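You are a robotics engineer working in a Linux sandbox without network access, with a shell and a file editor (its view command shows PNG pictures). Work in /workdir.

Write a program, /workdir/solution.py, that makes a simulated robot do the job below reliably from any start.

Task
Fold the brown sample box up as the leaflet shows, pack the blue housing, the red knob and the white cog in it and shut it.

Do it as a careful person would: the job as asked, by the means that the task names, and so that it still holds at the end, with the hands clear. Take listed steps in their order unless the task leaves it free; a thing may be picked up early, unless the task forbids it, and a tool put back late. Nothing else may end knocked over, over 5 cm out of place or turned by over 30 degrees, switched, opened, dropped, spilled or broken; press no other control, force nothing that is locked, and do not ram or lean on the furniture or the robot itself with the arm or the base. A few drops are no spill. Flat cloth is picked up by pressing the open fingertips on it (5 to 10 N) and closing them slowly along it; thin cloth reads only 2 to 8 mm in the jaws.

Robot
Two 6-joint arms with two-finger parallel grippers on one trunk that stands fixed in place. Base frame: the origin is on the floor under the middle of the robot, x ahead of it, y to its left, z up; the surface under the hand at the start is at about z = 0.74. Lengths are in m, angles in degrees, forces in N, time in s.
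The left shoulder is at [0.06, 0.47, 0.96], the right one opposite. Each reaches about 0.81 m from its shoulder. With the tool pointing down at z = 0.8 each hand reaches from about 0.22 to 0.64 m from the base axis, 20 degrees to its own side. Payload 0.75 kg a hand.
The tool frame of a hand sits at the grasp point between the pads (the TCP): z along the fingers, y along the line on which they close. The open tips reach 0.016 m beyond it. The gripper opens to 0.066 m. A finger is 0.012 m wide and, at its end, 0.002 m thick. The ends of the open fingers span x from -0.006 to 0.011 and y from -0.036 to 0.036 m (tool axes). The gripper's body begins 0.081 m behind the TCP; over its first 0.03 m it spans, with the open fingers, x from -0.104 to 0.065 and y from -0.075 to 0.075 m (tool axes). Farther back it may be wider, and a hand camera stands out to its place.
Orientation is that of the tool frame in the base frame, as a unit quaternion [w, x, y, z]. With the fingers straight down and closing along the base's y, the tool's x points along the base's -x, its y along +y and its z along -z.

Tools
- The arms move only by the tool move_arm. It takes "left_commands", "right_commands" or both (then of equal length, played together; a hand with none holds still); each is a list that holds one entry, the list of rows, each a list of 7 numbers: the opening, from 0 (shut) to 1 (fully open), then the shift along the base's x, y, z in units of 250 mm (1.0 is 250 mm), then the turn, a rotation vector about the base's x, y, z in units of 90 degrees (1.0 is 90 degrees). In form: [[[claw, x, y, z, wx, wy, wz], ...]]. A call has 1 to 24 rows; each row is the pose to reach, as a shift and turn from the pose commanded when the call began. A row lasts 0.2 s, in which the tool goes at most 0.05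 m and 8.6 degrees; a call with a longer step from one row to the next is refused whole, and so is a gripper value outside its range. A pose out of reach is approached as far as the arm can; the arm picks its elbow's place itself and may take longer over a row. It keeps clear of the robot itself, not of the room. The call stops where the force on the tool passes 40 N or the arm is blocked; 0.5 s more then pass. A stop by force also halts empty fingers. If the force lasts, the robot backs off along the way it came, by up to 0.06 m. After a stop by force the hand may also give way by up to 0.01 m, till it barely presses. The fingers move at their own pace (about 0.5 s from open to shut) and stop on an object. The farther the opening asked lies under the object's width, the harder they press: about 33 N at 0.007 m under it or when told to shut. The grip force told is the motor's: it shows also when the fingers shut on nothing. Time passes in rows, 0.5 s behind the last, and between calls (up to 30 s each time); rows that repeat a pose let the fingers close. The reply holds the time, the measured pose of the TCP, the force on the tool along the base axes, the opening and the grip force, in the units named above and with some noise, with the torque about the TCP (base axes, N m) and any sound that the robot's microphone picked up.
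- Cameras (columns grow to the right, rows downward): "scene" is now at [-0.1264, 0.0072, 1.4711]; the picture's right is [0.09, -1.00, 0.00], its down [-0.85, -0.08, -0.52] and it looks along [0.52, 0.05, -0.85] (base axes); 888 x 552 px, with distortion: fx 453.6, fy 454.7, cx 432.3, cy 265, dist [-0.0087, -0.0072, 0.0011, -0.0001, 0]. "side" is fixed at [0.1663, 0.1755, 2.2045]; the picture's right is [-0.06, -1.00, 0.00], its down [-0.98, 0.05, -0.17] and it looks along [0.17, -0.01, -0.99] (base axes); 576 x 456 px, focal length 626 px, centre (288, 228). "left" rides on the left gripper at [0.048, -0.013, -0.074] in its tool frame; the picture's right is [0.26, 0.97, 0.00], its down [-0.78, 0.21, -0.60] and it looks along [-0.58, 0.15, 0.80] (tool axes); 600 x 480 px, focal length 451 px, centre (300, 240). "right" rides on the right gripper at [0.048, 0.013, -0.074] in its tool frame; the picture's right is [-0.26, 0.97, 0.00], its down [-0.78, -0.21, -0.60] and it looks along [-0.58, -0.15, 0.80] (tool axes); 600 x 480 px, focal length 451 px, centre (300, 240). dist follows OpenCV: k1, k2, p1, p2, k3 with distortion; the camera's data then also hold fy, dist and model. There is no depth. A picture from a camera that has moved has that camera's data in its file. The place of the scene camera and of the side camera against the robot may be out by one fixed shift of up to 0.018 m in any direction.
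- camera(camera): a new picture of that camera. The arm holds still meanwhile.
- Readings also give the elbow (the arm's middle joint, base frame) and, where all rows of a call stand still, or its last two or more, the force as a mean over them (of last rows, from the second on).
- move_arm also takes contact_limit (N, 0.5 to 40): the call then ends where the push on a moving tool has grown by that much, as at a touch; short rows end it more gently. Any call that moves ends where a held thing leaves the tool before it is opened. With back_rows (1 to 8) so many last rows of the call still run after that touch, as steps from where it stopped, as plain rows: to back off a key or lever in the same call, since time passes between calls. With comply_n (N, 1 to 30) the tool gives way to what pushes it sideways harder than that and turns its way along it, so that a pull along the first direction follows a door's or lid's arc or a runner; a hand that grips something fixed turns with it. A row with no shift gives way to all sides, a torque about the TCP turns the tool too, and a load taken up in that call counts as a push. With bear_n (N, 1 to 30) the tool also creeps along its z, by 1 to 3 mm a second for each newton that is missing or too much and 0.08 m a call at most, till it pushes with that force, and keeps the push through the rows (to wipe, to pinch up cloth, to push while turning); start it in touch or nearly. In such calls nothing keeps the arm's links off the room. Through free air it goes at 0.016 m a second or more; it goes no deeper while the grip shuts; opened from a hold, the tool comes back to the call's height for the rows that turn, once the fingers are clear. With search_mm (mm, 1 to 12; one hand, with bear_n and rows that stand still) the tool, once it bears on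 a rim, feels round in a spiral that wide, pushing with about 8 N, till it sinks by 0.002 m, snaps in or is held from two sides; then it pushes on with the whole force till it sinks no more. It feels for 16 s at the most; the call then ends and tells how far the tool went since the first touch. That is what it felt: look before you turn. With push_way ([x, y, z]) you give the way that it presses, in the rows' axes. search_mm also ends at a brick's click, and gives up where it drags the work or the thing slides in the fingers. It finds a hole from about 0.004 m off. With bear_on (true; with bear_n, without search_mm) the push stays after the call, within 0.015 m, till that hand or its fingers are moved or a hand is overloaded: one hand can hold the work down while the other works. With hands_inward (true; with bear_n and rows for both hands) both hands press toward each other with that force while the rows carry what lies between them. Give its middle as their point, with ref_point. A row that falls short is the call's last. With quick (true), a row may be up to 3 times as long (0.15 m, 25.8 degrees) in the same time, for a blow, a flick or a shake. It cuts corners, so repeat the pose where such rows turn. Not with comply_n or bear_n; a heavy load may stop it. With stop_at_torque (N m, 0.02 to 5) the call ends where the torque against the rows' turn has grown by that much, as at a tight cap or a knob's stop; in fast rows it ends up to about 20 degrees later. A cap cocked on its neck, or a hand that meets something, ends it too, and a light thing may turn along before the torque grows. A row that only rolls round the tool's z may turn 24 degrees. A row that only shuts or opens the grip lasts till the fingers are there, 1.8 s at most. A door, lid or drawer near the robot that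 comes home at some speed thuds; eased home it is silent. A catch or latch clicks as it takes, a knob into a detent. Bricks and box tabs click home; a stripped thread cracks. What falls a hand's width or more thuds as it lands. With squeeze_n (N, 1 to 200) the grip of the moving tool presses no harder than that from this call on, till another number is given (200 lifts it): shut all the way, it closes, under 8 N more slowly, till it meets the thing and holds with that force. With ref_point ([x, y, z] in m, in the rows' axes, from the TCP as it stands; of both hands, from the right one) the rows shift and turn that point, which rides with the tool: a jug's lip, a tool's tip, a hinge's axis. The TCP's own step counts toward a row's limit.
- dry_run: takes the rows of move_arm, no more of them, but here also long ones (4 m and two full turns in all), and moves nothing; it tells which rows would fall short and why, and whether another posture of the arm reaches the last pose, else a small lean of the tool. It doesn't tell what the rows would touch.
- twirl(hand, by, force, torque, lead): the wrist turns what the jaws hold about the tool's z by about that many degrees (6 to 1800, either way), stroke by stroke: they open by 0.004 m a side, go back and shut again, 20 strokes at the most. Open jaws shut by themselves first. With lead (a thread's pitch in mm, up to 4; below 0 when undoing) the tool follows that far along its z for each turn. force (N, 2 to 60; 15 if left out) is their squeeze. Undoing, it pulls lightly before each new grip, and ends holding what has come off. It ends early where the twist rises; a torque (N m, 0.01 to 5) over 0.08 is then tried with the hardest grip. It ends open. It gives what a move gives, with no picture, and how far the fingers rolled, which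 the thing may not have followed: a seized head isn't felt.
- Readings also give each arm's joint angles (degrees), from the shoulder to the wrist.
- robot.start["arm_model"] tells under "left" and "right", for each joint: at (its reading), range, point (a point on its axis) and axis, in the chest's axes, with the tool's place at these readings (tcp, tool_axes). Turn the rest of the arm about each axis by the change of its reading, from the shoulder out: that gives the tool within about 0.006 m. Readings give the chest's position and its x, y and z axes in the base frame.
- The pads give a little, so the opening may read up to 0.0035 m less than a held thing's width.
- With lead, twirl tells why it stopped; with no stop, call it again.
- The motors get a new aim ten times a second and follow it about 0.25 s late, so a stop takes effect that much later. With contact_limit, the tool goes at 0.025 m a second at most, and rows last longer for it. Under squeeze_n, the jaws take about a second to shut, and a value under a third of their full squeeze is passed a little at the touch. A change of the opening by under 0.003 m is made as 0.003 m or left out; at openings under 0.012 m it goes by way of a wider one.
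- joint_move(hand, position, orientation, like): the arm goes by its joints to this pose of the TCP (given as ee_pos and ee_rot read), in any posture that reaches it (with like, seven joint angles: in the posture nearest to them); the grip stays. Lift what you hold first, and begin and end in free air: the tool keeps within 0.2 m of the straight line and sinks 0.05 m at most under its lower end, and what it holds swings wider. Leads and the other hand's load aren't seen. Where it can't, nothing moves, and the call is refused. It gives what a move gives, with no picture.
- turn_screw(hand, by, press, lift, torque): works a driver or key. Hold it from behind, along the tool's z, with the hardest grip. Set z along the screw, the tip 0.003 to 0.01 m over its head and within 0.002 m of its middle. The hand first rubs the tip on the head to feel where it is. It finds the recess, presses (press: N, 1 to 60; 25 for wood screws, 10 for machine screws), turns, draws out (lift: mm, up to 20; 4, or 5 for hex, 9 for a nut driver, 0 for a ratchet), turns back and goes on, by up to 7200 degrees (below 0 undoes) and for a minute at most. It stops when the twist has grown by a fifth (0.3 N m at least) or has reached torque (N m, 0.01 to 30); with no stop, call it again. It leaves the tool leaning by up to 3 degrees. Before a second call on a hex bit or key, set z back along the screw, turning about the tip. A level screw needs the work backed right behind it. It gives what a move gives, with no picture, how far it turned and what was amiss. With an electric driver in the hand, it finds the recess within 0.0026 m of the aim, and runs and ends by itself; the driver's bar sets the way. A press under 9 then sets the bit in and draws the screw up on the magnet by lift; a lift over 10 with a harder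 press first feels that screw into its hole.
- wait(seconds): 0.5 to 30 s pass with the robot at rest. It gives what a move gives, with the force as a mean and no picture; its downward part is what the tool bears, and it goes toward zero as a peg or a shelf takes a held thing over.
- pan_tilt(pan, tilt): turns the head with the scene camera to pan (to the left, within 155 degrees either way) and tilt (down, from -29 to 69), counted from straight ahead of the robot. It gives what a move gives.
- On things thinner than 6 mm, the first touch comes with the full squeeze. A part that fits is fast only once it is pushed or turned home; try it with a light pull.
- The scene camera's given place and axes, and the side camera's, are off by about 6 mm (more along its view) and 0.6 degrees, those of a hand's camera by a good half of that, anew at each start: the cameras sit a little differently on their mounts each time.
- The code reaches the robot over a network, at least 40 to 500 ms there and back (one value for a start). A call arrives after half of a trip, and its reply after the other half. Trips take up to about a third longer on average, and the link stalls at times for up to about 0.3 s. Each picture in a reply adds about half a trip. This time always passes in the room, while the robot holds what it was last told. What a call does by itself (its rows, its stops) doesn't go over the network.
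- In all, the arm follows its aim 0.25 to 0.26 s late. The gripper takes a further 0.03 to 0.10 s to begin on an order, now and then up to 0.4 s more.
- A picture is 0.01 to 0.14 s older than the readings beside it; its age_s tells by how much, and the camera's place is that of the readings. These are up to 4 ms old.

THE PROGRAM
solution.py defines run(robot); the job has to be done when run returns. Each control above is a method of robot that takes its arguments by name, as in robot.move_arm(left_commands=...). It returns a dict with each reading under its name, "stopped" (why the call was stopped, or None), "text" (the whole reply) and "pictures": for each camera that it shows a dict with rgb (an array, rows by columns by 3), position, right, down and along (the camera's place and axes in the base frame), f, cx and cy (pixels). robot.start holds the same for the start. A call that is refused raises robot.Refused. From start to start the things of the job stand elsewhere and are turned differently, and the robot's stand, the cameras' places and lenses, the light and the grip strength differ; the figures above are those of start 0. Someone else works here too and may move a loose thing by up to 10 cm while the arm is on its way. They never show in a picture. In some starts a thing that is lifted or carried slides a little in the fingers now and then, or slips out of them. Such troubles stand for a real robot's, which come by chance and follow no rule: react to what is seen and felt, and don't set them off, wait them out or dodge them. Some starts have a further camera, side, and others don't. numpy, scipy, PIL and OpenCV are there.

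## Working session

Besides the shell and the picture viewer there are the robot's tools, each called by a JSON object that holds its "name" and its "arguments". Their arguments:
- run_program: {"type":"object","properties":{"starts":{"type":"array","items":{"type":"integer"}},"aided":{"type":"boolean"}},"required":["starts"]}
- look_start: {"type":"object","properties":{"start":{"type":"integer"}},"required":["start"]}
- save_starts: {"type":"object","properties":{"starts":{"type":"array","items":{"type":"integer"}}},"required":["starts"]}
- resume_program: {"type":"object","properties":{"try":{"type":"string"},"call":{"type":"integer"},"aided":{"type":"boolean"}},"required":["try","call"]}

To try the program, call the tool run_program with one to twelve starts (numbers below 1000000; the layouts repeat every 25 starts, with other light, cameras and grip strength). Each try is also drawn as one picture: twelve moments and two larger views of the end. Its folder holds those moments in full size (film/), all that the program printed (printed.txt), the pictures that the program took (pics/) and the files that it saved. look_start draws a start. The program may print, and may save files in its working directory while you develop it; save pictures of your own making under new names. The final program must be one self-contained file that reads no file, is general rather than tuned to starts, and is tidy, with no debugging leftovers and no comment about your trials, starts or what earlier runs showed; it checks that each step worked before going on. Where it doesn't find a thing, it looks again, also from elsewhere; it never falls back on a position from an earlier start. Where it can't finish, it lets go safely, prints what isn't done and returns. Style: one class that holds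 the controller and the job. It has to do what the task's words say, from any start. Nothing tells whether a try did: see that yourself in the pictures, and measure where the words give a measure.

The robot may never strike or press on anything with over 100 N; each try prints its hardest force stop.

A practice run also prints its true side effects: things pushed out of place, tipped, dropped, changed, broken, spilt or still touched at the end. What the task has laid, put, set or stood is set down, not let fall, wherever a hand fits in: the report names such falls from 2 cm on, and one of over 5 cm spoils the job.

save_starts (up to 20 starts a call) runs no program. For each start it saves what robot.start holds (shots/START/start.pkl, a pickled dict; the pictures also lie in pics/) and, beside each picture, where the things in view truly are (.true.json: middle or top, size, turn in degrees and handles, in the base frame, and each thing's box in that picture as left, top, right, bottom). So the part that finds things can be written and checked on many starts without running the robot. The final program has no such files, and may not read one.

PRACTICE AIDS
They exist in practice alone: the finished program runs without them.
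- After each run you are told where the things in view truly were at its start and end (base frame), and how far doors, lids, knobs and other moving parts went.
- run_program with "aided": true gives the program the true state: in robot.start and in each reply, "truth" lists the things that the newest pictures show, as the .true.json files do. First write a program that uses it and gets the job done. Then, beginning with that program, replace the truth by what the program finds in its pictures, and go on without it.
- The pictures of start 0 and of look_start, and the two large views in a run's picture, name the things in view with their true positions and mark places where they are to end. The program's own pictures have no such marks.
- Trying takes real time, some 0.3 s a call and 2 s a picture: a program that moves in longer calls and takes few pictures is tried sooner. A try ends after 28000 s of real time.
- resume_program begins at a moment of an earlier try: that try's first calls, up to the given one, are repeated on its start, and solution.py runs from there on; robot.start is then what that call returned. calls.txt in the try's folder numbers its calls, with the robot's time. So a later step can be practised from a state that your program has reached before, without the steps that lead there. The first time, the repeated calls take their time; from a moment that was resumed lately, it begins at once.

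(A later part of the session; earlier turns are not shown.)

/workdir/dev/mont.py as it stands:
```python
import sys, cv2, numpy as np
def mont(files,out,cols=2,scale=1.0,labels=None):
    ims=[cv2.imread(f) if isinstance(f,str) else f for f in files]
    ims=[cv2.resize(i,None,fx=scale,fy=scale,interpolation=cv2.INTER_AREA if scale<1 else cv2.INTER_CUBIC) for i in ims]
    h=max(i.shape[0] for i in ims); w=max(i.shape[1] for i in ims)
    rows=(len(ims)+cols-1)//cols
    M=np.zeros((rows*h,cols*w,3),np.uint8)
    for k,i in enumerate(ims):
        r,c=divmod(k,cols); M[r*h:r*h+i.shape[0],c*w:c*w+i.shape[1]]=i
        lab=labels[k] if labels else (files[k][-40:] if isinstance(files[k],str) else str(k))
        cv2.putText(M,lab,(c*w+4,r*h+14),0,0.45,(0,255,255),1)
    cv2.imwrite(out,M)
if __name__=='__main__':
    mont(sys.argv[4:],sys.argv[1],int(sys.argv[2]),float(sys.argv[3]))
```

```bash
cd /workdir && sed -n 272,346p src/e_skill.py; cat src/d_see.py
```

```text
        foot, facing, half = self.leaflet
        rim = on_edges(panel_frames(np.r_[NONE, self.x[ANGLES]]))[::4] @ PLANE
        rim = (placed(pose[..., None, :], rim) - foot @ PLANE) / (facing @ PLANE)
        return np.where(np.abs(rim.imag) < half, rim.real, 1).min(-1)

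    def on_way(self, goal, share):
        """The box's pose part way to a goal, kept off the leaflet."""
        pose = self.x[POSE] + np.r_[goal[:2] - self.x[:2], wrap(goal[2] - self.x[2])] * share
        return pose + self.leaflet[1] * max(0.012 - self.leaflet_gap(pose), 0) * min(share * 5, 1)

    def plan_nudge(self, goal):
        """The push on the flat blank's edge that brings it nearest to a goal."""
        outside = np.insert(on_edges(panel_frames(self.x), EDGE_POINTS + EDGE_NORMALS * 0.02), 3, 0.016, axis=1)
        free = np.flatnonzero(card_gap(panel_frames(self.x), outside) > 0)[::9]
        points, ways, lengths = map(np.array, zip(*[
            (EDGE_POINTS[i] @ PLANE, -EDGE_NORMALS[i] @ PLANE * np.exp(1j * slant * RAD), length)
            for i in free for slant in (0, 15, -15) for length in (0.04, 0.085)]))

        after = pushed(self.x[POSE], points, ways, lengths)
        finger = np.minimum(placed(self.x[POSE], points - ways * 0.015).real, placed(after, points).real)
        off = np.c_[after[:, :2] - goal[:2], wrap(after[:, 2] - goal[2])] / [0.04, 0.04, 0.4]
        misses = (np.linalg.norm(off, axis=1) + 50 * (finger < self.table.front + 0.015)
                  + over((min(0.02, self.leaflet_gap(self.x[POSE])) - self.leaflet_gap(after)) / 0.006))

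        def keys(o):
            o.point, o.way, o.length = points[o.push], ways[o.push], lengths[o.push]
            return [(*self.nudging(o, share), 0, self.x) for share in (-0.015 / o.length, 1)]

        return self.choose(keys, lambda o: misses[o.push] + o.lean / 100, touching=0.1, hand=HANDS,
                           push=range(len(points)), lean=(0, 15, 30), roll=(90, -90))

    def nudging(self, o, share):
        """The pose of the shut fingers part way through a push."""
        spot = placed(pushed(self.x[POSE], o.point, o.way, o.length * share), o.point - o.way * 0.003)
        point = np.array([spot.real, spot.imag, TABLE])
        R = aim(self.heading(o.hand, point), o.lean, o.roll)
        return point - R[:, 2] * TIP, R

    def nudge(self, o):
        """Slides the flat blank with the fingertips at its edge, just off the table, on which they would stick."""
        hand, shares = o.hand, np.linspace(-0.015 / o.length, 1, 8)
        self.park(OTHER[hand])
        self.approach(hand, *self.nudging(o, shares[0]), 0)
        height = lift = self.touch_down(hand, *self.nudging(o, shares[0])) + 1.2 * MM
        for share in shares:
            p, R = self.nudging(o, share)
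            self.go(hand, p + UP * lift, R, push=NONE, step=0.008, hold=1)
            lift += 0.7 * (p[2] + height - self.pose(hand)[0][2])
            self.note(f'nudge {(self.pose(hand)[0][2] - p[2] - height) * 1e3:.1f}')
        self.x[POSE] = pushed(self.x[POSE], o.point, o.way, o.length)
        self.let_go(hand)

    def slide_box(self, walls, goal):
        """Takes the box by an upright wall and slides it as far towards a pose as one grip allows."""
        def pose(o, share):
            x = bent(self.x, {o.wall: self.angle(o.wall) + o.flex})
            x[POSE] = self.on_way(goal, share)
            c, way, _, axis = crease(x, o.wall, o.along)
            R = across(np.cross(UP, axis), axis, o.side, o.lean, x[slot(o.wall)] / RAD - 90)
            return tip_at(c + way * 0.026, R), R, 0.03, x

        def keys(o):
            return [pose(o, o.share * t) for t in (0, 0.5, 1)]

        o = self.choose(keys, lambda o: abs(o.along) / 150 + abs(o.lean) / 60 + 4 * (1 - o.share) + o.flex / 10,
                        hand=HANDS, wall=walls, along=(0, 40, -40), side=(1, -1), lean=(0, 15, -15, 30, -30, 40, -40),
                        share=(1, 0.7, 0.4), flex=(0, 8) if len(walls) == 1 else (0,))
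        hand = o.hand
        self.park(OTHER[hand])
        self.approach(hand, *pose(o, 0)[:2], 0.04, 0.05)
        self.go(hand, *pose(o, 0)[:2], step=0.02, hold=1)
        self.settle(hand)
        self.clamp(hand, 15, o.wall)
        self.move(hand, [pose(o, share)[:2] for share in np.linspace(0, o.share, 9)[1:]], step=0.012, turn=3, hold=1)
        self.x[POSE] = self.on_way(goal, o.share)

    # ------------------------------------------------------------ seeing

    def loosen(self, part, by):
        i = np.arange(len(self.x))[part]
        self.spread[i, i] += np.square(by)

    def slacken(self, hand):
        """Half forgets how the play in an arm's joints lay at the last picture."""
        play = np.arange(len(self.x))[JOINTS[hand]][6:]
        self.x[play] /= 2
        self.spread[play] /= 2
        self.spread[:, play] /= 2
        self.loosen(JOINTS[hand], np.r_[0.15 * PLAY, 0.87 * PLAY])

    def assume(self, angles, doubt):
        """Takes some creases to be at given angles, within a doubt (all in degrees)."""
        self.x = bent(self.x, angles)
        for k in map(slot, angles):
            self.spread[k] = self.spread[:, k] = 0
            self.spread[k, k] = (doubt * RAD) ** 2

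    def angle(self, *names):
        return sum(self.x[slot(name)] for name in names) / RAD

    def viewpoint(self, picture, x=None):
        """Where the camera of a new picture truly is, and its axes."""
        x, arm = self.x if x is None else x, self.arms.get(picture['camera'])
        if arm is None:
            axes = camera_axes(picture)
            return np.array(picture['position']) + x[HEAD][:3], axes @ rot(x[HEAD][3:])
        p, R = forward(arm, arm.q + offsets(x, picture['camera']))
        return p + R @ arm.mount[0], R @ arm.mount[1]

    def hidden(self, picture):
        """The part of a picture that the hands and the items may cover."""
        camera, (eye, axes) = picture['camera'], self.viewpoint(picture)
        mask = np.zeros(picture['rgb'].shape[:2], np.uint8)
        if camera in HANDS:
            mask |= finger_mask(picture, self.arms[camera].mount, self.arms[camera].width)
        balls = np.vstack([self.balls(hand) for hand in HANDS if hand != camera]
                          + [[*item.centre, item.radius - 0.009] for item in self.items.values()])
        depths = (balls[:, :3] - eye) @ axes[:, 2]
        for pixel, radius, depth in zip(project(picture, eye, axes, balls[:, :3]), balls[:, 3], depths):
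            if depth > 0.04 and np.abs(pixel).max() < 3000:
                cv2.circle(mask, pixel.astype(int).tolist(), int(picture['f'] * (radius + 0.012) / depth), 1, -1)
        return mask

    def look(self, picture, reaches=(40, 28, 20, 12, 8, 5, 4, 3), tolerance=0.2):
        """Fits box and camera to the card's edges in a picture; tells whether the picture bears the fit out."""
        camera, tint, mask = picture['camera'], tints(picture['rgb']), self.hidden(picture)
        if camera in HANDS:
            self.slacken(camera)
        x, information = self.x.copy(), np.linalg.inv(self.spread)
        free = [k for k in np.r_[SHAPE, JOINTS.get(camera, HEAD)] if self.spread[k, k] > 1e-7]
        for reach in reaches:
            points, found, normals, seen = match_edges(picture, tint, mask, *self.viewpoint(picture, x), x, reach)

            def residuals(x):
                pixels = project(picture, *self.viewpoint(picture, x), on_edges(panel_frames(x), points))
                return ((pixels - found) * normals).sum(1)[seen]

            x, total, _ = robust_fit(residuals, x, self.x, information, max(2 if camera in HANDS else 1, reach / 4), free)
        self.wrong = mismatch(picture, tint, mask, *self.viewpoint(picture, x), x)  # dev
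        if mismatch(picture, tint, mask, *self.viewpoint(picture, x), x) > tolerance:
            return False
        self.x, self.spread = x, np.linalg.inv(total)
        for hand, arm in self.arms.items():
            arm.p, arm.R = forward(arm, arm.aim + offsets(x, hand))
        return True

    def sight_box(self, picture, turns):
        """Finds the box in a picture, and how far the creases that were worked on are bent now."""
        view, before = top_view(picture, *self.viewpoint(picture)), (self.x.copy(), self.spread.copy())
        springy = [k for k in map(slot, NAMES[1:]) if self.spread[k, k] > 1e-7]
        shapes = [self.x, bent(self.x, {name: span[1] for name, span in self.expected.items()})]
        self.x = max(shapes + [best_pose(view, x, turns) for x in shapes], key=lambda x: agreement(view, x)).copy()
        for reaches in (8, 6, 4, 3), (3, 2, 2, 1.5):
            self.spread = before[1].copy()
            self.loosen(POSE, [0.1, 0.1, 0.2])
            self.loosen(springy, 1.2 * RAD)
            self.assume({name: self.angle(name) for name in self.expected}, 5)
            found = self.look(picture, reaches)
            if reaches[0] > 3:
                self.x = best_bend(view, self.x, self.expected)
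        if not found:
            self.x, self.spread = before
        return found

    def sight_item(self, name, picture):
        known = self.items.get(name)
        item = find_item(name, picture, *self.viewpoint(picture), known and known.centre)
        if item:
            self.items[name] = item
        return item

    def views(self):
        """Pictures of the table: from the head with the arms out of the way, then from the hands."""
        for hand in HANDS:
            self.park(hand)
        yield self.picture('scene')
        for hand, arm in self.arms.items():
            for x, y in (0.24, 0.15), (0.36, 0.3), (0.24, 0.36):
                p = np.array([x, -y * arm.sign, 1.02])
                self.travel(hand, p, aim(self.heading(hand, p), 0), OPEN)
                yield self.picture(hand)
            self.park(hand)
        yield self.picture('scene')

    def survey(self):
        """Finds the box anew, and those items that are in view."""
        for picture in self.views():
            if self.sight_box(picture, range(-45, 46, 3) if self.located else range(0, 360, 3)):
                self.expected, self.located = {}, True
                for name in ITEMS:
                    self.sight_item(name, picture)
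                self.note('survey')
                return picture
        raise RuntimeError('the box is not to be found')

    def search(self, name):
        if not any(self.sight_item(name, picture) for picture in self.views()):
            raise RuntimeError(f'the {name} is not to be found')

    def inspect(self, name):
        """Measures a flap's angle by a hand camera that sees its edge against the table, not against other card."""
        c, out, _, axis = crease(bent(self.x, {name: 0}), name, FLAPS[name].spots[0])

        def keys(o):
            eye = c - out * 0.07 + axis * o.along + UP * 0.19
            R = aim(np.angle((c - eye) @ PLANE, deg=True), 0)
            return [(eye - R @ self.arms[o.hand].mount[0], R, OPEN, self.x)]

        o = self.choose(keys, lambda o: abs(abs(o.along) - 0.12) * 10, hand=HANDS, along=(0.12, -0.12, 0.16, -0.16))
        self.park(OTHER[o.hand])
        self.travel(o.hand, *keys(o)[0][:3])
        picture, before = self.picture(o.hand), (self.x.copy(), self.spread.copy())
        tint, mask, viewpoint = tints(picture['rgb']), self.hidden(picture), self.viewpoint(picture)
        self.assume({name: min(range(0, 106, 5), key=lambda angle: mismatch(picture, tint, mask, *viewpoint,
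                                                                           bent(self.x, {name: angle})))}, 6)
        if not self.look(picture):
            self.x, self.spread = before
        self.note('look')

    def map_table(self, picture):
        view = top_view(picture, *self.viewpoint(picture))
        self.table, self.leaflet = find_table(view), find_leaflet(view) or self.leaflet

    def calibrate(self, hand):
        arm = self.arms[hand]

        def keys(o):
            p = on_panel(self.x, 'base', 0, o.v, 90)
            return [(p, aim(self.heading(hand, p), o.lean), OPEN, self.x)]

        o = self.choose(keys, lambda o: abs(o.v - 50) / 300 + o.lean / 30, hand=[hand], v=(-60, 0, 60, 120, 200),
                        lean=(0, 10, 20, 30))
        self.travel(hand, *keys(o)[0][:3])
        picture = self.picture(hand)
        arm.mount = fit_mount(picture, arm.mount, arm.width) or arm.mount
        return self.look(picture, (70, 55, 40, 28, 20, 12, 8, 5, 4, 3))
```

```bash
cd /workdir && ls runs | tail -8; sed -n '150,330p' runs/075_start57/notes.txt | cut -c1-230
```

```text
074_start36
074_start37
075_start27
075_start28
075_start31
075_start55
075_start57
075_start59
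== 9 [755] fold the left lid wing
[764] floor 0.2 at 0 right r:e-1,-1,0 F-8,-15,17 w0 @405,-137,-2 
[776] floor -0.3 at 0 left l:e-5,3,-0 F-23,17,21 w62 r:e0,-0,-0 F3,2,20 w0 @405,-136,-2 
[778] at edge l:e-0,3,0 F21,-7,-4 w66 r:e-0,-0,0 F-1,5,19 w0 @405,-136,-2 
[779] pressed l:e-0,3,0 F26,-5,-2 w66 r:e-0,-0,0 F-1,4,19 w0 @405,-136,-2 
[780] prised l:e-2,3,2 F25,-3,-4 w66 r:e-0,-0,0 F-1,6,18 w0 rw=32 @405,-136,-2 
[786] survey rw=11 @405,-136,-2 err -3,-1,0.0  w0.00
[794] floor 13.4 at 12 right r:e-1,0,1 F2,4,-3 w0 @405,-136,-2 
[806] floor 0.1 at 0 left l:e-4,3,0 F-23,14,18 w63 r:e-6,-9,-14 F1,2,6 w0 @405,-136,-2 
[812] peak l:e-8,4,-8 F6,-1,6 w66 r:e-8,-8,-14 F-1,-1,9 w0 rw=172 @408,-134,0 
[819] survey rw=102 @408,-134,0 err -3,-1,-0.5  w0.00
[821] look l:e-0,2,-0 F-11,8,1 w66 @408,-134,0 err -3,-1,-0.5  w0.03
[823] survey @408,-134,0 err -3,-1,-0.5  w0.00
== 10 [823] fold the right lid wing
[833] floor -0.8 at 0 right r:e-3,-3,-1 F-11,-17,17 w0 @409,-133,0 
   STOP move_arm stopped in row 2 (right hand): the force on the tool passed its limit at 48 N (the reading
[834] TROUBLE  row 2 (right):  48 N  <fold_flap lift prise reach_edge hold_down press go> r:e0,0,0 F0,-1,0 w0 @409,-133,0 
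[840] survey @409,-133,0 err -3,-1,-0.5  w0.00
[848] floor -0.9 at 0 right r:e-3,-1,-1 F-11,-16,16 w0 @410,-131,0 
   STOP move_arm stopped in row 2 (right hand): the force on the tool passed its limit at 40 N (the reading
[849] TROUBLE  row 2 (right):  40 N  <fold_flap lift prise reach_edge hold_down press go> r:e0,0,0 F-1,-4,4 w0 @410,-131,0 
[855] survey @410,-131,0 err -3,-1,-0.5  w0.00
[865] floor -1.1 at 0 right r:e0,0,-1 F2,-2,14 w0 @412,-129,0 
[878] floor -0.3 at 0 left l:e-1,-1,-0 F-5,4,13 w66 r:e0,-1,-0 F5,5,16 w0 @412,-129,0 
[880] at edge l:e0,5,0 F-13,15,11 w66 r:e0,-0,-0 F7,1,17 w0 @412,-128,0 
[881] pressed l:e-1,-1,0 F-1,17,7 w66 r:e0,-0,-0 F5,-2,18 w0 @412,-129,0 
[882] prised l:e-2,-19,20 F1,9,7 w66 r:e0,-1,-0 F4,-1,17 w0 fl=63 @412,-129,0 
[888] survey fl=31 @412,-129,0 err -3,-0,-0.7  w0.00
[898] floor -0.8 at 0 right r:e-5,-5,-1 F-12,-15,19 w0 @413,-127,0 
[910] floor -0.1 at 0 left l:e2,2,-0 F-1,2,9 w66 r:e-5,-5,-0 F-9,-10,21 w0 @413,-127,0 
[912] peak l:e3,5,0 F-10,12,2 w66 r:e-5,-5,-0 F-9,-11,24 w0 fl=93 @413,-127,0 
[919] survey fl=53 @414,-126,0 err -3,-0,-0.8  w0.01
== 11 [919] fold the lid flap
== 12 [919] fold the left lid wing
== 13 [919] fold the right lid wing
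[927] clamped r:e-1,0,-3 F-5,-7,3 w2 @410,-127,-1 
[932] survey @382,-30,0 err -2,-1,-0.6  w0.01
[940] clamped r:e-1,-1,2 F6,10,-0 w9 @382,-33,0 
[948] clamped l:e-3,-3,-2 F-5,-0,5 w2 r:e-1,-1,1 F4,5,-1 w9 fl=48 @382,-33,0 
[949] peak l:e-1,-1,-5 F-10,15,-5 w2 r:e-0,-2,2 F4,5,0 w9 lid=57 fl=31 @383,-32,0 t5 
[958] survey lid=26 fl=42 @383,-33,0 err -3,-2,-0.1 bw+6 lid-7 w0.01
[965] clamped r:e0,0,-1 F-3,-7,4 w9 @383,-32,0 
[970] lid l:e3,3,-4 F-7,9,2 w0 r:e1,-0,-1 F-1,-6,3 w9 lid=93 fl=45 lbe=134 lw=109 rw=112 @385,-34,-2 t1 
[970] peak l:e3,3,-4 F-7,9,2 w0 r:e1,-0,-1 F-1,-6,3 w9 @385,-34,-2 t1 
[979] survey bw=8 lid=49 fl=53 lbe=81 lw=98 rw=102 @384,-34,-1 err -2,-1,-0.7 fl-7 w0.01
== 14 [979] raise the back wall
[990] floor 0.4 at 0 left l:e-4,0,0 F-0,1,13 w66 @384,-34,-1 
[992] gripped l:e-5,-0,0 F-2,-1,-2 w44 @384,-34,-1 
[1000] floor -0.9 at 0 left l:e-5,4,-1 F-6,9,13 w44 @384,-34,-1 
[1001] set down l:e-4,2,-1 F-4,7,4 w44 @384,-34,-1 
   item housing left [ 11. -13.] [0.38 0.01 0.75]
[1006] survey @384,-34,-1 err -2,1,-1.1 fl-7 w0.02
== 15 [1006] pack the housing
[1016] floor -1.2 at 0 right r:e-3,-1,-1 F-3,-0,11 w66 @384,-34,-1 
[1018] gripped r:e0,-0,-1 F1,0,0 w32 @384,-34,-1 
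[1026] floor 1.9 at 0 right r:e-4,-2,2 F-11,-13,16 w32 @384,-34,-1 
[1027] set down r:e-5,-0,1 F5,5,-8 w32 @384,-34,-1 
[1032] survey @384,-34,-1 err -2,2,-1.2 fl-7 w0.02
== 16 [1032] pack the knob
[1043] floor -0.8 at 0 right r:e-5,0,-1 F2,0,8 w66 @384,-34,-1 
[1045] gripped r:e-4,1,1 F-1,-1,-1 w39 @384,-34,-1 
[1053] floor -2.2 at 0 right r:e-1,-3,-2 F-2,-2,15 w39 @384,-34,-1 
[1054] set down r:e-1,-3,-1 F-5,-5,8 w39 @384,-34,-1 
[1059] survey @382,-34,-2 err -2,1,-0.8 fl-7 w0.02
== 17 [1059] pack the cog
    swing_lid left turn=0 roll=-90 cost=10.7
[1067] floor -2.6 at 0 right r:e-3,-1,-3 F-8,-6,12 w49 iw=99 @382,-34,-2 
[1068] pinned r:e-3,1,-1 F-5,-5,17 w49 wt=84 iw=95 @382,-34,-2 
   STOP move_arm stopped in row 2 (left hand): the force on the tool passed its limit at 48 N (the readings
[1071] TROUBLE  row 2 (left):  48 N  <swing_lid settle go> l:e0,0,0 F0,0,2 w0 r:e0,0,0 F1,0,-1 w49 wt=87 iw=92 bw=0 lid=-0 fl=119 @382,-34,-2 
[1082] survey bw=2 lid=5 fl=72 @382,-34,-3 err -1,3,-0.6 wt-5 iw+6 fl-21 lbe+5 w0.04
[1090] clamped r:e-1,-0,-0 F7,10,-1 w9 @382,-30,-3 
[1098] clamped l:e-2,-1,-1 F-5,2,2 w0 r:e-1,-0,-0 F7,10,-1 w9 fl=74 @382,-30,-3 
[1098] TROUBLE the lid flap was not caught <swing_lid raise_lid clamp> l:e-2,-1,-1 F-5,2,2 w0 r:e-1,-0,-0 F7,10,-1 w9 @382,-30,-3 
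[1107] survey @381,-30,-3 err -1,-0,-0.6 wt-4 iw+5 w0.01
[1116] clamped r:e-1,0,-1 F-4,-5,3 w9 iw=94 @381,-31,-3 
[1124] clamped l:e-2,-0,-1 F-4,2,3 w2 r:e-3,2,-1 F-4,-5,4 w9 @379,-29,-4 
[1125] peak l:e-2,0,-3 F-10,19,-4 w2 r:e-3,2,-1 F-4,-5,4 w9 lid=52 fl=53 @380,-27,-4 t4 
[1135] survey wt=85 bw=4 lid=16 fl=65 @380,-29,-4 err -1,-0,-0.4  w0.01
[1142] floor -0.2 at 0 right r:e1,1,-0 F-4,-1,11 w49 @380,-29,-4 
[1143] pinned r:e1,1,-0 F-3,-3,17 w49 @380,-29,-4 
[1149] lid l:e5,1,-1 F-8,11,2 w0 r:e1,1,-0 F-3,-1,17 w49 lid=26 @380,-29,-4 
[1159] look l:e5,1,-0 F-9,11,3 w0 r:e-1,1,1 F9,8,-3 w52 @380,-30,-4 err -2,1,0.1 wt-4 iw+5 bw+87 lid+42 w0.11
[1168] look l:e-1,0,-2 F-8,6,5 w0 r:e3,-1,0 F-6,-6,3 w52 bw=1 lid=14 @380,-30,-4 err -2,1,0.1 wt-4 iw+5 bw+89 lid+53 w0.53
[1168] TROUBLE the box is not as it was seen <swing_lid tuck_flap approach> l:e-1,0,-2 F-8,6,5 w0 r:e3,-1,0 F-6,-6,3 w52 @380,-30,-4 
[1179] look l:e-2,1,-3 F-5,10,-5 w66 lid=17 fl=70 @380,-30,-4 err -6,89,-44.9 wt-4 iw+5 bw+88 lid+51 w0.34
[1179] look l:e-2,1,-3 F-5,10,-5 w66 @380,-30,-4 err -6,89,-44.9 wt-4 iw+5 bw+84 lid+47 w0.34
[1181] look l:e-0,1,-1 F10,-6,2 w66 @380,-30,-4 err -110,237,-23.9 wt-4 iw+5 bw+88 lid+51 w0.14
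[1181] look l:e-0,1,-1 F10,-6,2 w66 @380,-30,-4 err -110,237,-23.9 wt-4 iw+5 bw+78 lid+23 w0.11
   item housing left None [0.38 0.01 0.75]
   item knob left None [ 0.41 -0.06  0.75]
   item cog left None [ 0.34 -0.05  0.75]
[1181] survey l:e-0,1,-1 F10,-6,2 w66 @380,-30,-4 err -110,237,-23.9 wt-4 iw+5 bw+78 lid+23 w0.11
[1191] floor 2.5 at 0 left l:e-1,3,2 F-11,19,17 w66 @380,-30,-4 
[1193] gripped l:e3,-2,3 F5,-6,-0 w44 @380,-30,-4 
[1201] floor 1.5 at 0 left l:e-5,2,2 F-3,2,21 w44 lbe=65 rbe=81 @380,-30,-4 
[1202] set down l:e-5,1,-1 F2,-0,-6 w44 @380,-30,-4 
   item housing left [  1. -17.] [0.41 0.34 0.75]
[1209] look l:e-1,2,-5 F-4,9,-4 w66 @380,-30,-4 err -110,237,-23.9 wt-4 iw+5 bw+78 lid+23 lbe+17 rbe+6 w0.47
[1209] look l:e-1,2,-5 F-4,9,-4 w66 @380,-30,-4 err -110,237,-23.9 wt-4 iw+5 bw+78 lid+23 lbe+17 rbe+6 w0.47
[1211] look l:e-0,1,-4 F10,-7,3 w66 @380,-30,-4 err -102,253,-38.9 wt-4 iw+5 bw+78 lid+23 lbe+17 rbe+6 w0.12
[1211] look l:e-0,1,-4 F10,-7,3 w66 @380,-30,-4 err -102,253,-38.9 wt-4 iw+5 bw+78 lid+23 lbe+17 rbe+6 w0.12
   item knob left None [ 0.41 -0.06  0.75]
   item cog left None [ 0.34 -0.05  0.75]
[1211] survey l:e-0,1,-4 F10,-7,3 w66 @380,-30,-4 err -102,253,-38.9 wt-4 iw+5 bw+78 lid+23 lbe+17 rbe+6 w0.12
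[1222] floor -0.2 at 0 right r:e-7,-1,-0 F-12,-13,19 w66 bw=3 lid=19 @381,-31,-5 
[1224] gripped r:e-3,-1,-1 F-3,-2,-4 w39 @381,-31,-5 
[1231] floor -3.2 at 0 right r:e-2,-8,-3 F-1,2,17 w38 rs=89 @419,-243,-53 
[1232] set down r:e-2,-8,-1 F-9,-2,17 w38 @419,-243,-53 
[1239] look l:e-2,-0,-2 F-2,6,-2 w66 @419,-247,-53 err 31,-10,55.1 wt-4 iw+5 bw+77 lid+21 lbe+16 rbe+6 w0.27
[1239] look l:e-2,-0,-2 F-2,6,-2 w66 @419,-247,-53 err 31,-10,55.1 wt-4 iw+5 bw+77 lid+21 lbe+16 rbe+6 w0.27
   item knob left None [ 0.41 -0.31  0.75]
   item cog left None [ 0.39 -0.19  0.75]
[1241] survey l:e-3,-0,-0 F9,-7,3 w66 @419,-247,-53 err 191,-226,7.1 wt-4 iw+5 bw+77 lid+21 lbe+16 rbe+6 w0.00
   item cog right None [ 0.39 -0.19  0.75]
[1246] TROUBLE the cog is not where it was seen <make_room transfer> r:e1,-1,-1 F-5,-8,1 w63 lid=22 @419,-247,-53 
[1253] look l:e-3,2,0 F-4,9,-4 w66 @419,-247,-53 err 183,130,22.1 wt-4 iw+5 bw+77 lid+18 lbe+16 rbe+6 w0.26
[1253] look l:e-3,2,0 F-4,9,-4 w66 @419,-247,-53 err 183,130,22.1 wt-4 iw+5 bw+77 lid+18 lbe+16 rbe+6 w0.28
   item knob left None [ 0.41 -0.31  0.75]
   item cog left None [ 0.39 -0.19  0.75]
[1255] survey l:e1,-2,-0 F10,-7,3 w66 @419,-247,-53 err 3,-142,-25.9 wt-4 iw+5 bw+77 lid+18 lbe+16 rbe+6 w0.00
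    transfer right turn=-60 spin=0 lean=10 cost=25.5
   STOP move_arm stopped in row 4 (right hand): the force on the tool passed its limit at 44 N (the reading
[1261] TROUBLE  row 4 (right):  44 N  <make_room transfer go> r:e0,0,0 F-1,0,6 w65 @419,-247,-53 
[1270] look l:e1,-1,1 F4,-4,4 w66 @421,-245,-52 err 9,24,-23.9 wt-4 iw+5 bw+76 lid+18 lbe+16 rbe+6 w0.21
[1270] look l:e1,-1,1 F4,-4,4 w66 @421,-245,-52 err 13,-7,-10.2 wt-4 iw+5 bw+76 lid+18 lbe+16 rbe+6 w0.20
   item housing left None [0.41 0.34 0.75]
   item cog left None [ 0.39 -0.18  0.75]
[1270] survey l:e1,-1,1 F4,-4,4 w66 @421,-245,-52 err 13,-7,-10.2 wt-4 iw+5 bw+76 lid+18 lbe+16 rbe+6 w0.20
   item cog left None [ 0.39 -0.18  0.75]
[1274] TROUBLE the cog is not where it was seen <make_room transfer> l:e1,-0,0 F-6,10,4 w66 @421,-245,-52 
[1281] look l:e3,-1,1 F-5,9,-5 w66 @421,-245,-52 err -1,6,-2.2 wt-4 iw+5 bw+70 lid+16 lbe+16 rbe+6 w0.17
[1281] look l:e3,-1,1 F-5,9,-5 w66 @421,-245,-52 err -3,6,-1.4 wt-4 iw+5 bw+67 lid+15 lbe+16 rbe+6 w0.16
   item housing left None [0.41 0.34 0.75]
   item cog left None [ 0.39 -0.18  0.75]
[1281] survey l:e3,-1,1 F-5,9,-5 w66 @421,-245,-52 err -3,6,-1.4 wt-4 iw+5 bw+67 lid+15 lbe+16 rbe+6 w0.16
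   item cog left None [ 0.39 -0.18  0.75]
[1285] TROUBLE the cog is not where it was seen <make_room transfer> l:e-2,-0,-1 F-1,-1,-7 w66 @421,-245,-52 
PRINT Not done: shut the lid.
```

```bash
cd /workdir && for r in runs/074_start* runs/075_start*; do echo -n "$r: "; grep -oE '(peak|survey).*' $r/notes.txt | grep -oE '^(peak|survey)|(lbe|rbe|bw|lid)=-?[0-9]+' | tr '\n' ' ' | sed -E 's/(peak |survey )+(peak |survey )/\2/g; s/survey/s/g; s/peak/P/g' | cut -c1-220; echo; done; ls runs/075_start57 runs/075_start57/film | head -40
```

```text
runs/074_start25: P rbe=-48 s rbe=-30 P lbe=-57 s lbe=-39 P lbe=147 s lbe=84 P rbe=149 s rbe=86 P lid=13 s bw=22 lid=-0 lbe=87 s bw=42 lid=5 lbe=87 P lid=91 s 

runs/074_start26: P lbe=-65 s lbe=-40 P rbe=-40 P lbe=146 s lbe=84 P rbe=146 s rbe=86 P lid=14 s bw=21 lid=-1 lbe=86 rbe=86 s bw=41 lid=7 P lid=93 s 

runs/074_start27: P rbe=-76 s rbe=-43 P lbe=-44 s lbe=-40 P lbe=149 s lbe=86 P rbe=146 s rbe=83 P lid=13 s bw=22 lid=-0 rbe=86 s bw=42 lid=6 P lid=95 s 

runs/074_start28: s 

runs/074_start29: P lbe=-49 s lbe=-38 P rbe=-42 s rbe=-40 P lbe=146 s lbe=84 P rbe=148 s rbe=86 P lid=13 s bw=20 lid=-1 lbe=86 s bw=42 lid=5 P lid=92 s 

runs/074_start31: P lbe=-44 s lbe=-24 P rbe=-66 s rbe=-39 P lbe=148 s lbe=86 P rbe=147 s rbe=84 P lid=13 s bw=23 lid=-0 lbe=88 rbe=87 s bw=43 lid=7 s bw=90 lid=18 P lid=91 s 

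runs/074_start33: P rbe=-73 s rbe=-41 P lbe=-65 s lbe=-40 P lbe=146 s lbe=85 P rbe=148 s rbe=85 P lid=13 s bw=21 lid=-0 rbe=87 s bw=42 lid=6 lbe=86 P bw=90 lid=91 s 

runs/074_start35: P lbe=-70 s lbe=-41 P rbe=-31 s rbe=-38 P lbe=147 s lbe=83 P rbe=148 s rbe=85 P lid=15 s bw=21 lid=1 lbe=86 rbe=87 s bw=42 lid=6 P lid=91 s 

runs/074_start36: P rbe=-34 s rbe=-24 P lbe=-66 s lbe=-40 P lbe=144 s lbe=85 P rbe=148 s rbe=84 P lid=13 s bw=23 lid=-0 rbe=87 s bw=42 lid=6 lbe=86 P lid=92 s bw=88 

runs/074_start37: P lbe=-59 s lbe=-39 P rbe=-48 s rbe=-32 P lbe=146 s lbe=84 P rbe=150 s rbe=86 P lid=13 s bw=22 lid=-0 lbe=86 rbe=88 s bw=42 lid=5 s bw=40 P lid=92 s 

runs/075_start27: P rbe=-65 s rbe=-41 P lbe=-46 s lbe=-40 P lbe=150 s lbe=86 P rbe=147 s rbe=84 P lid=13 lbe=88 s bw=21 lid=-0 rbe=87 s bw=42 lid=6 P lid=93 s 

runs/075_start28: P rbe=-74 s rbe=-42 P lbe=-57 s lbe=-39 P lbe=145 s lbe=85 P rbe=146 s rbe=85 P lid=13 rbe=87 s bw=21 lid=-0 s bw=42 lid=7 lbe=87 P bw=89 lid=92 s 

runs/075_start31: P rbe=-71 s rbe=-42 P lbe=-30 s lbe=-38 P lbe=149 s lbe=86 P rbe=146 s rbe=84 P lid=13 s bw=22 lid=-0 lbe=88 rbe=87 s bw=43 lid=6 P lid=92 s 

runs/075_start55: P lbe=-28 s lbe=-32 P rbe=-58 s rbe=-39 P lbe=150 s lbe=86 P rbe=146 s rbe=82 P lid=13 s bw=22 lid=-0 rbe=86 s bw=42 lid=6 lbe=88 P lid=91 s 

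runs/075_start57: P rbe=-73 s rbe=-42 P lbe=-73 s lbe=-42 P lbe=137 s lbe=76 P rbe=150 s rbe=87 P lid=57 s lid=26 s bw=8 lid=49 lbe=81 s bw=2 lid=5 P lid=52 s bw=4 lid=16 s 

runs/075_start59: P lbe=-56 s lbe=-41 P rbe=-72 s rbe=-41 P lbe=146 s lbe=85 P rbe=145 s rbe=82 P lid=15 s bw=22 lid=3 rbe=86 s bw=42 lid=7 P lid=94 s 

runs/075_start57:
calls.txt
film
film.png
log.pkl
notes.txt
pics
printed.txt
solution.py
state_1.pkl
state_10.pkl
state_11.pkl
state_12.pkl
state_13.pkl
state_14.pkl
state_15.pkl
state_16.pkl
state_17.pkl
state_2.pkl
state_3.pkl
state_4.pkl
state_5.pkl
state_6.pkl
state_7.pkl
state_8.pkl
state_9.pkl

runs/075_start57/film:
00_0s.png
01_173s.png
02_579s.png
03_911s.png
04_1165s.png
05_1465s.png
06_1665s.png
07_1955s.png
08_2037s.png
09_2178s.png
10_2383s.png
11_2461s.png
```

```bash
cd /workdir && sed -n '60,130p' runs/075_start57/notes.txt | cut -c1-200; cat dev/last.py dev/tx.py dev/lg.py dev/ns.py
```

```text
== 6 [327] fold the left back ear
[335] clamped r:e-1,1,1 F-1,-4,3 w2 @346,-19,-10 
[340] survey @368,-1,-1 err -2,-2,-0.3 rfe+8 w0.01
[350] floor -0.7 at 0 right r:e-5,-3,-1 F-5,-9,17 w0 @368,-1,-1 
[361] clamped l:e1,0,5 F11,-9,-0 w2 r:e-5,-3,0 F-2,-1,17 w0 rs=88 rbe=13 @369,0,-1 
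[363] peak l:e1,1,6 F-18,20,7 w2 r:e-4,-3,-0 F-2,-2,17 w0 rs=91 rbe=150 @369,0,-1 
[371] survey rbe=87 @369,0,-1 err -1,-3,-0.5 rfe+8 w0.01
== 7 [371] fold the right back ear
[381] floor -1.0 at 0 left l:e-2,2,-1 F-4,9,15 w0 @369,-1,-1 
[393] floor -1.5 at 0 right l:e-2,2,-0 F5,-7,19 w0 r:e-4,-5,-2 F-1,-2,16 w66 @370,-1,-1 
[395] at edge l:e-2,2,-0 F6,-3,17 w0 r:e-3,-14,-1 F-20,-24,26 w66 @370,-1,-1 
   STOP move_arm stopped in row 3 (right hand): the force on the tool passed its limit at 40 N (the reading
[396] TROUBLE  row 3 (right):  40 N  <fold_front lift prise> l:e0,0,0 F-3,4,3 w0 r:e0,0,0 F6,4,-2 w66 @370,-1,-1 
[407] survey @370,-1,-1 err -2,-2,-0.6 rfe+8 w0.01
[417] floor -1.2 at 0 left l:e-1,1,-1 F-5,9,13 w0 @370,-1,-1 
[428] floor -2.1 at 0 right l:e-1,1,-0 F3,-6,19 w0 r:e-4,-4,-2 F-1,-3,16 w66 @370,-2,-1 
[430] at edge l:e-1,1,-0 F-0,5,19 w0 r:e-1,-8,-1 F-13,-19,15 w66 @370,-2,-1 
[431] pressed l:e-1,1,-0 F-1,6,21 w0 r:e-2,1,-1 F-9,-20,10 w66 @370,-2,-1 
[432] prised l:e-1,1,-0 F-0,6,20 w0 r:e-14,28,11 F-1,1,-6 w66 wt=10 iw=6 @370,-2,-1 
[438] survey @370,-2,-1 err -2,-2,-0.6 wt-6 rfe+9 w0.01
[448] floor -1.3 at 0 left l:e-4,5,-1 F-5,8,14 w0 @370,-2,-1 
[460] floor -0.1 at 0 right l:e-3,5,-0 F-5,7,17 w0 r:e-3,-3,-0 F-13,-9,19 w64 @371,-2,-1 
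[462] peak l:e-3,5,-0 F-6,7,17 w0 r:e1,-0,1 F-7,-8,2 w66 fw=86 wt=21 iw=14 ls=89 lfe=89 rfe=90 @371,-3,-1 
[469] survey fw=47 wt=13 iw=9 lfe=87 @371,-3,-1 err -2,-2,-0.6 wt-8 rfe+8 w0.01
[476] floor -0.0 at 0 left l:e-1,1,-0 F-6,8,13 w0 @371,-3,-1 
[486] roll l:e-1,0,-0 F-0,1,12 w0 r:e0,1,2 F-5,-9,5 w36 fw=90 wt=98 iw=47 lfe=90 rbe=88 @371,-3,-1 
[487] pinch l:e-1,0,-0 F-0,1,11 w0 r:e0,0,7 F8,9,2 w21 iw=62 @371,-3,-1 
[488] pinch l:e-1,0,-0 F-2,1,11 w0 r:e0,1,11 F6,7,6 w18 wt=96 iw=64 @371,-3,-1 
[489] pinch l:e-1,0,-0 F-1,-0,11 w0 r:e0,3,11 F6,6,7 w17 iw=65 @371,-3,-1 
[490] pinch l:e-1,1,-0 F-0,0,11 w0 r:e0,4,12 F-9,-11,18 w18 @371,-3,-1 
[491] pinch l:e-1,1,-0 F-2,0,10 w0 r:e1,6,13 F-8,-10,18 w20 wt=94 @371,-2,-1 
[492] pinch l:e-1,1,-0 F-1,1,11 w0 r:e1,7,12 F-6,-9,14 w22 wt=89 iw=72 @371,-2,-1 
[498] survey fw=52 wt=55 iw=39 lfe=87 @371,-3,-2 err -3,-3,-0.0 wt-6 iw+14 rfe+9 w0.01
[506] floor -0.6 at 0 left l:e-2,1,-1 F-12,14,18 w0 @371,-4,-2 
[517] roll l:e-1,1,0 F-3,4,15 w0 r:e1,-0,-1 F-8,-10,4 w36 fw=88 wt=87 iw=62 lfe=90 @372,-5,-2 
[518] pinch l:e-1,1,0 F-3,4,15 w0 r:e2,-4,5 F3,2,4 w12 fw=90 wt=68 iw=107 rfe=91 @372,-5,-2 
[519] pinch l:e-1,1,0 F-2,4,16 w0 r:e2,-3,7 F4,7,4 w8 iw=110 @373,-4,-2 
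[520] pinch l:e-1,1,0 F-2,4,16 w0 r:e2,-1,7 F6,6,3 w9 @373,-4,-2 
[521] pinch l:e-1,1,0 F-2,4,14 w0 r:e2,0,8 F-10,-13,13 w9 wt=77 iw=103 @373,-4,-2 
   SOUND heard: click, click
[522] pinch l:e-1,1,0 F-3,5,15 w0 r:e2,1,9 F-9,-11,11 w9 wt=80 iw=101 @373,-4,-2 
[528] survey @373,-4,-2 err -2,-3,0.2  w0.02
== 8 [528] lock the front wall
[536] clamped r:e-2,-1,-2 F-1,-4,2 w2 @370,-5,-2 
[541] survey @403,-137,0 err -3,-1,-0.4  w0.01
[549] floor -0.6 at 0 left l:e-4,2,-1 F-14,12,16 w0 @403,-137,0 
[559] floor 14.2 at 12 right l:e-4,2,-0 F-4,5,23 w0 r:e-1,-2,2 F0,-1,-3 w66 @403,-137,0 
[561] at edge l:e-4,2,-0 F-1,7,24 w0 r:e18,-13,-4 F-7,-14,4 w66 @403,-137,0 
[562] pressed l:e-4,2,-0 F-0,7,23 w0 r:e60,-32,-1 F-3,-4,2 w66 @403,-137,0 
[563] prised l:e-4,2,-0 F-0,7,25 w0 r:e62,-29,9 F-0,1,-7 w66 @403,-137,0 
[569] survey @403,-137,0 err -2,-1,-0.5  w0.00
[570] survey @403,-137,0 err -2,-1,-0.5  w0.00
[579] floor -1.2 at 0 left l:e-2,1,-1 F-14,12,16 w0 @403,-138,0 
[589] floor 15.3 at 12 right l:e-2,1,-0 F4,1,18 w0 r:e3,2,3 F4,10,-3 w66 @403,-138,0 
[591] at edge l:e-2,1,-0 F13,-2,19 w0 r:e20,-11,-3 F-7,-14,2 w66 @403,-138,0 
[592] pressed l:e-2,1,-0 F13,-2,19 w0 r:e66,-29,3 F-8,-13,2 w66 @403,-138,0 
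[593] prised l:e-2,1,-0 F12,-1,18 w0 r:e64,-25,11 F2,2,-7 w66 @403,-138,0 
[599] survey @403,-138,0 err -2,-1,-0.6  w0.00
[600] survey @403,-138,0 err -2,-1,-0.5  w0.00
[610] floor -0.7 at 0 left l:e-2,2,-1 F-15,14,19 w0 @404,-139,0 
[622] floor 0.6 at 0 right l:e-2,2,-0 F-0,3,22 w0 r:e-4,-3,1 F-4,-13,17 w66 @404,-139,0 
[624] at edge l:e-2,2,-0 F1,6,25 w0 r:e6,-2,2 F-10,-14,8 w66 @404,-139,0 
[625] pressed l:e-2,2,-0 F2,7,27 w0 r:e58,-26,3 F-5,-6,2 w66 @404,-139,0 
[626] prised l:e-2,2,0 F1,7,26 w0 r:e62,-24,9 F1,1,-7 w66 @404,-139,0 
[632] survey @404,-139,0 err -2,-1,-0.5  w0.00
[633] survey @404,-139,0 err -1,-1,-0.5  w0.00
[643] floor -1.2 at 0 left l:e-3,3,-1 F-12,14,19 w0 @404,-139,0 
   STOP move_arm stopped in row 2 (left hand): the force on the tool passed its limit at 40 N (the readings
[644] TROUBLE  row 2 (left):  40 N  <fold_flap lift prise reach_edge hold_down press go> l:e0,0,0 F4,-2,0 w0 @404,-140,0 
[650] survey @404,-140,0 err -1,-0,-0.6  w0.00
[660] floor -1.1 at 0 left l:e-3,3,-1 F-16,12,17 w0 @405,-140,0 
import cv2,glob,sys
sys.path.insert(0,'dev')
from mont import mont
fs=sorted(glob.glob(f'runs/{sys.argv[1]}*/pics/*{sys.argv[4] if len(sys.argv)>4 else ""}.png'),key=lambda f:int(f.split('/')[-1].split('_')[0]))[int(sys.argv[2]):int(sys.argv[3]) or None]
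ims=[]
for f in fs:
    i=cv2.imread(f)
    ims.append(cv2.resize(i[130:370,290:590],(600,480),interpolation=cv2.INTER_CUBIC) if 'scene' in f else i)
mont(ims,'v/m.png',min(3,len(ims)),0.8,[f[-14:] for f in fs])
import sys,pickle,glob
d=glob.glob(f'/workdir/runs/{sys.argv[1]}')[0]; L=pickle.load(open(d+'/log.pkl','rb')); h=sys.argv[2]; o={'left':'right','right':'left'}[h]
for l in L:
    if str(l['call']) in sys.argv[3:]:
        print(l['call'],' | '.join(t.replace(h+'_','').replace('out of reach, approached as far as the arm can','OOR').replace('(the readings are from after the stop); the commanded pose is now the measured one','') for t in l['text'].split('\n') if not any(t.startswith(k) for k in('chest','head','truth','time',o+'_',h+'_m',h+'_el',h+'_ee_rot',h+'_fi',h+'_g','stops so',h+' joints allow')))[:600])
import sys,pickle,glob,numpy as np
from scipy.spatial.transform import Rotation as Ro
d=glob.glob(f'/workdir/runs/{sys.argv[1]}*')[0]; L=pickle.load(open(d+'/log.pkl','rb')); a,b=int(sys.argv[2]),int(sys.argv[3]); h=sys.argv[4]
SH={'left front ear':'lfe','right front ear':'rfe','left back ear':'lbe','right back ear':'rbe','left side':'ls','right side':'rs','front wall':'fw','wall top':'wt','inner wall':'iw','back wall':'bw','lid':'lid','left lid wing':'lw','right lid wing':'rw','lid flap':'fl'}
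last={}
for l in L:
    if not a<=l['call']<=b: continue
    T=l['T']; ang={SH[n[17:]]:t['now'] for n,t in T.items() if 'now' in t}; ch=' '.join(f'{k}={v:.1f}' for k,v in ang.items() if abs(v-last.get(k,0))>.6); last.update({k:v for k,v in ang.items() if abs(v-last.get(k,0))>.6}); B=T['brown sample box']
    s=f"{l['call']} "
    if h+'_ee_pos' in l: s+=f"{np.round(np.array(l[h+'_ee_pos'])*1e3,1).tolist()} F{np.round(l[h+'_force']).astype(int).tolist()} w{l[h+'_gripper_width']*1e3:.1f} g{l[h+'_finger_force']:.0f}"
    else: s+=' '.join(l['cams'])
    print(s,ch,f"@{B['centre'][0]*1e3:.0f},{B['centre'][1]*1e3:.0f},{B['yaw']:.0f}",B['tilt'] or '')
"""nt.py RUN [a b]: trouble lines with context, or a call range"""
import sys,glob,re
L=open(glob.glob(f'/workdir/runs/{sys.argv[1]}/notes.txt')[0]).read().split('\n')
def short(l):
    l=re.sub(r'the (left|right) hand was stopped: (stopped in )?',r'\1 ',l); l=re.sub(r' \((left|right) hand\): the force on the tool p?',' F',l); l=re.sub(r"\('(\w+)', \d+\),? ?",r'\1 ',l)
    return l[:190].rstrip()
if len(sys.argv)>2:
    c=0
    for l in L:
        m=re.match(r'\[(\d+)\]',l); c=int(m[1]) if m else c
        if int(sys.argv[2])<=c<=int(sys.argv[3]) and not l.startswith('   STOP'): print(short(l))
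else:
    L=[l for l in L if not l.startswith('   STOP') and 'namespace' not in l]
    for i,l in enumerate(L):
        if 'TROUBLE' in l or (i+1<len(L) and 'TROUBLE' in L[i+1]) or 'cost=' in l or 'SOUND' in l or re.search(r'err.* [a-z]+[+-]\d\d',l): print(short(l))
```

```bash
cd /workdir && sed -n '36,60p' runs/075_start57/notes.txt | cut -c1-200; grep -hE 'peak.*[lr][bf]e=1[0-9][0-9]' runs/07[45]*/notes.txt | cut -c1-130 | awk 'NR%3==0'
```

```text
[179] survey ls=12 @415,-36,0 err -2,-3,-0.4  w0.02
[189] floor 0.1 at 0 right r:e-3,-1,0 F-14,-12,18 w0 @416,-36,0 
[201] floor -1.5 at 0 left l:e-1,7,-1 F-8,19,17 w66 r:e-3,-1,-0 F-1,-3,18 w0 @416,-36,0 
[210] peak l:e-3,-0,-1 F-15,17,15 w66 r:e-3,-1,-0 F-2,-3,17 w0 ls=160 lfe=-73 lbe=-73 @416,-36,0 
[217] survey ls=95 lfe=-42 lbe=-42 @416,-36,0 err -1,-1,-0.4  w0.02
[220] look r:e-1,-2,-0 F-8,-9,2 w66 @416,-36,0 err -3,-2,-0.6  w0.01
[223] survey @416,-36,0 err -3,-2,-0.6  w0.02
== 3 [223] fold the other side
[231] clamped r:e-0,1,-1 F-4,-7,3 w2 @415,-36,0 
[236] survey @370,-2,-1 err -2,-2,0.2  w0.01
[246] floor -0.9 at 0 left l:e-2,4,-1 F-12,13,18 w0 @370,-3,-1 
[257] clamped l:e-1,3,0 F1,0,13 w0 r:e2,2,1 F-3,-4,1 w2 ls=91 lfe=14 @372,-4,-1 
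[259] peak l:e-2,2,0 F1,-1,12 w0 r:e3,4,1 F-2,-1,-0 w2 ls=90 lfe=148 @371,-5,0 
[267] survey lfe=84 @371,-6,0 err -1,-1,-0.3  w0.01
== 4 [267] fold the left front ear
[277] floor 0.3 at 0 left l:e-3,2,0 F-11,13,16 w0 @371,-6,0 
[288] clamped l:e-2,2,-0 F-3,3,12 w0 r:e-1,-1,2 F13,12,1 w2 rfe=14 @371,-7,0 
[290] peak l:e-3,1,0 F-2,1,13 w0 r:e-0,-2,2 F-11,-11,5 w2 rfe=148 @371,-7,0 
[298] survey rfe=86 @371,-7,0 err -2,-2,-0.5 rfe+10 w0.02
== 5 [298] fold the right front ear
[306] floor 13.6 at 12 right r:e1,0,2 F7,4,-3 w0 @371,-7,0 
[317] clamped l:e1,-1,1 F-6,8,2 w2 r:e-7,-6,-12 F1,0,5 w0 lbe=15 @368,-13,-1 
[319] peak l:e2,0,1 F-4,6,3 w2 r:e-7,-6,-12 F1,0,3 w0 ls=92 lbe=137 @353,-10,-11 
[327] survey lbe=76 rfe=87 @350,-19,-9 err -1,-1,-0.3 rfe+7 w0.01
== 6 [327] fold the left back ear
[268] peak l:e1,-2,1 F-2,4,0 w2 r:e-4,1,-1 F1,3,9 w0 ls=89 lbe=147 @372,-7,-1 
[244] peak l:e1,1,0 F3,-3,13 w0 r:e-5,0,-1 F-12,-14,2 w2 rfe=147 @368,-10,0 
[416] peak l:e-0,0,1 F-14,14,4 w2 r:e-1,-1,-1 F2,1,12 w0 ls=92 lfe=148 @368,-3,-180 
[495] peak l:e-1,0,-3 F1,-2,10 w0 r:e3,3,2 F-7,-10,-0 w2 rbe=146 @369,1,179 
[278] peak l:e3,-3,1 F-3,7,-0 w2 r:e-1,0,-1 F2,2,12 w0 lbe=146 @374,-7,1 t1 
[318] peak l:e3,-1,0 F-5,8,-0 w2 r:e-2,2,0 F4,4,10 w0 rs=89 rfe=146 @373,5,180 
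[200] peak l:e-1,-2,1 F-1,-1,12 w0 r:e3,3,-1 F-2,-4,-0 w2 ls=90 lfe=146 @364,-4,0 
[281] peak l:e-0,0,4 F-15,16,6 w2 r:e-1,0,-3 F-2,-2,11 w0 rs=90 rbe=148 @364,-1,-1 
[276] peak l:e3,-3,1 F-1,4,0 w2 r:e-3,1,-1 F0,3,10 w0 lbe=147 @371,-11,0 
[245] peak l:e1,0,0 F2,-2,14 w0 r:e-1,-1,3 F-17,-19,8 w2 rs=90 rfe=148 @370,-13,0 
[204] peak l:e-2,1,-2 F-4,2,14 w0 r:e4,4,4 F0,-1,-1 w2 ls=90 lfe=147 @372,-2,1 t1 
[284] peak l:e3,2,3 F-16,20,5 w2 r:e0,-1,0 F3,1,12 w0 rs=91 rbe=150 @373,-1,0 
[296] peak l:e0,1,-0 F-1,0,13 w0 r:e1,-2,4 F-16,-20,8 w2 ls=91 lbe=150 @363,-6,179 
[267] peak l:e-3,-0,-0 F2,-1,14 w0 r:e0,-2,1 F-17,-20,7 w2 rs=90 rfe=148 @368,0,1 
[261] peak l:e0,2,0 F-14,17,4 w2 r:e-1,-1,0 F-2,-1,13 w1 lfe=148 @374,-4,180 
[342] peak l:e-1,0,-0 F2,-3,10 w0 r:e3,2,2 F1,1,0 w2 rs=88 rbe=146 @376,-5,180 
[315] peak l:e-2,5,-0 F-4,4,16 w0 r:e2,-2,3 F-3,-3,11 w2 lbe=150 @364,6,178 
[290] peak l:e-3,1,0 F-2,1,13 w0 r:e-0,-2,2 F-11,-11,5 w2 rfe=148 @371,-7,0 
[298] peak l:e-0,2,2 F-13,16,8 w2 r:e-0,-2,0 F-2,-1,14 w0 ls=88 lfe=147 @370,3,-179 
[387] peak l:e-5,-3,-0 F-1,-2,12 w0 r:e3,6,3 F4,8,0 w2 rs=86 rbe=145 @367,-2,-177 
```

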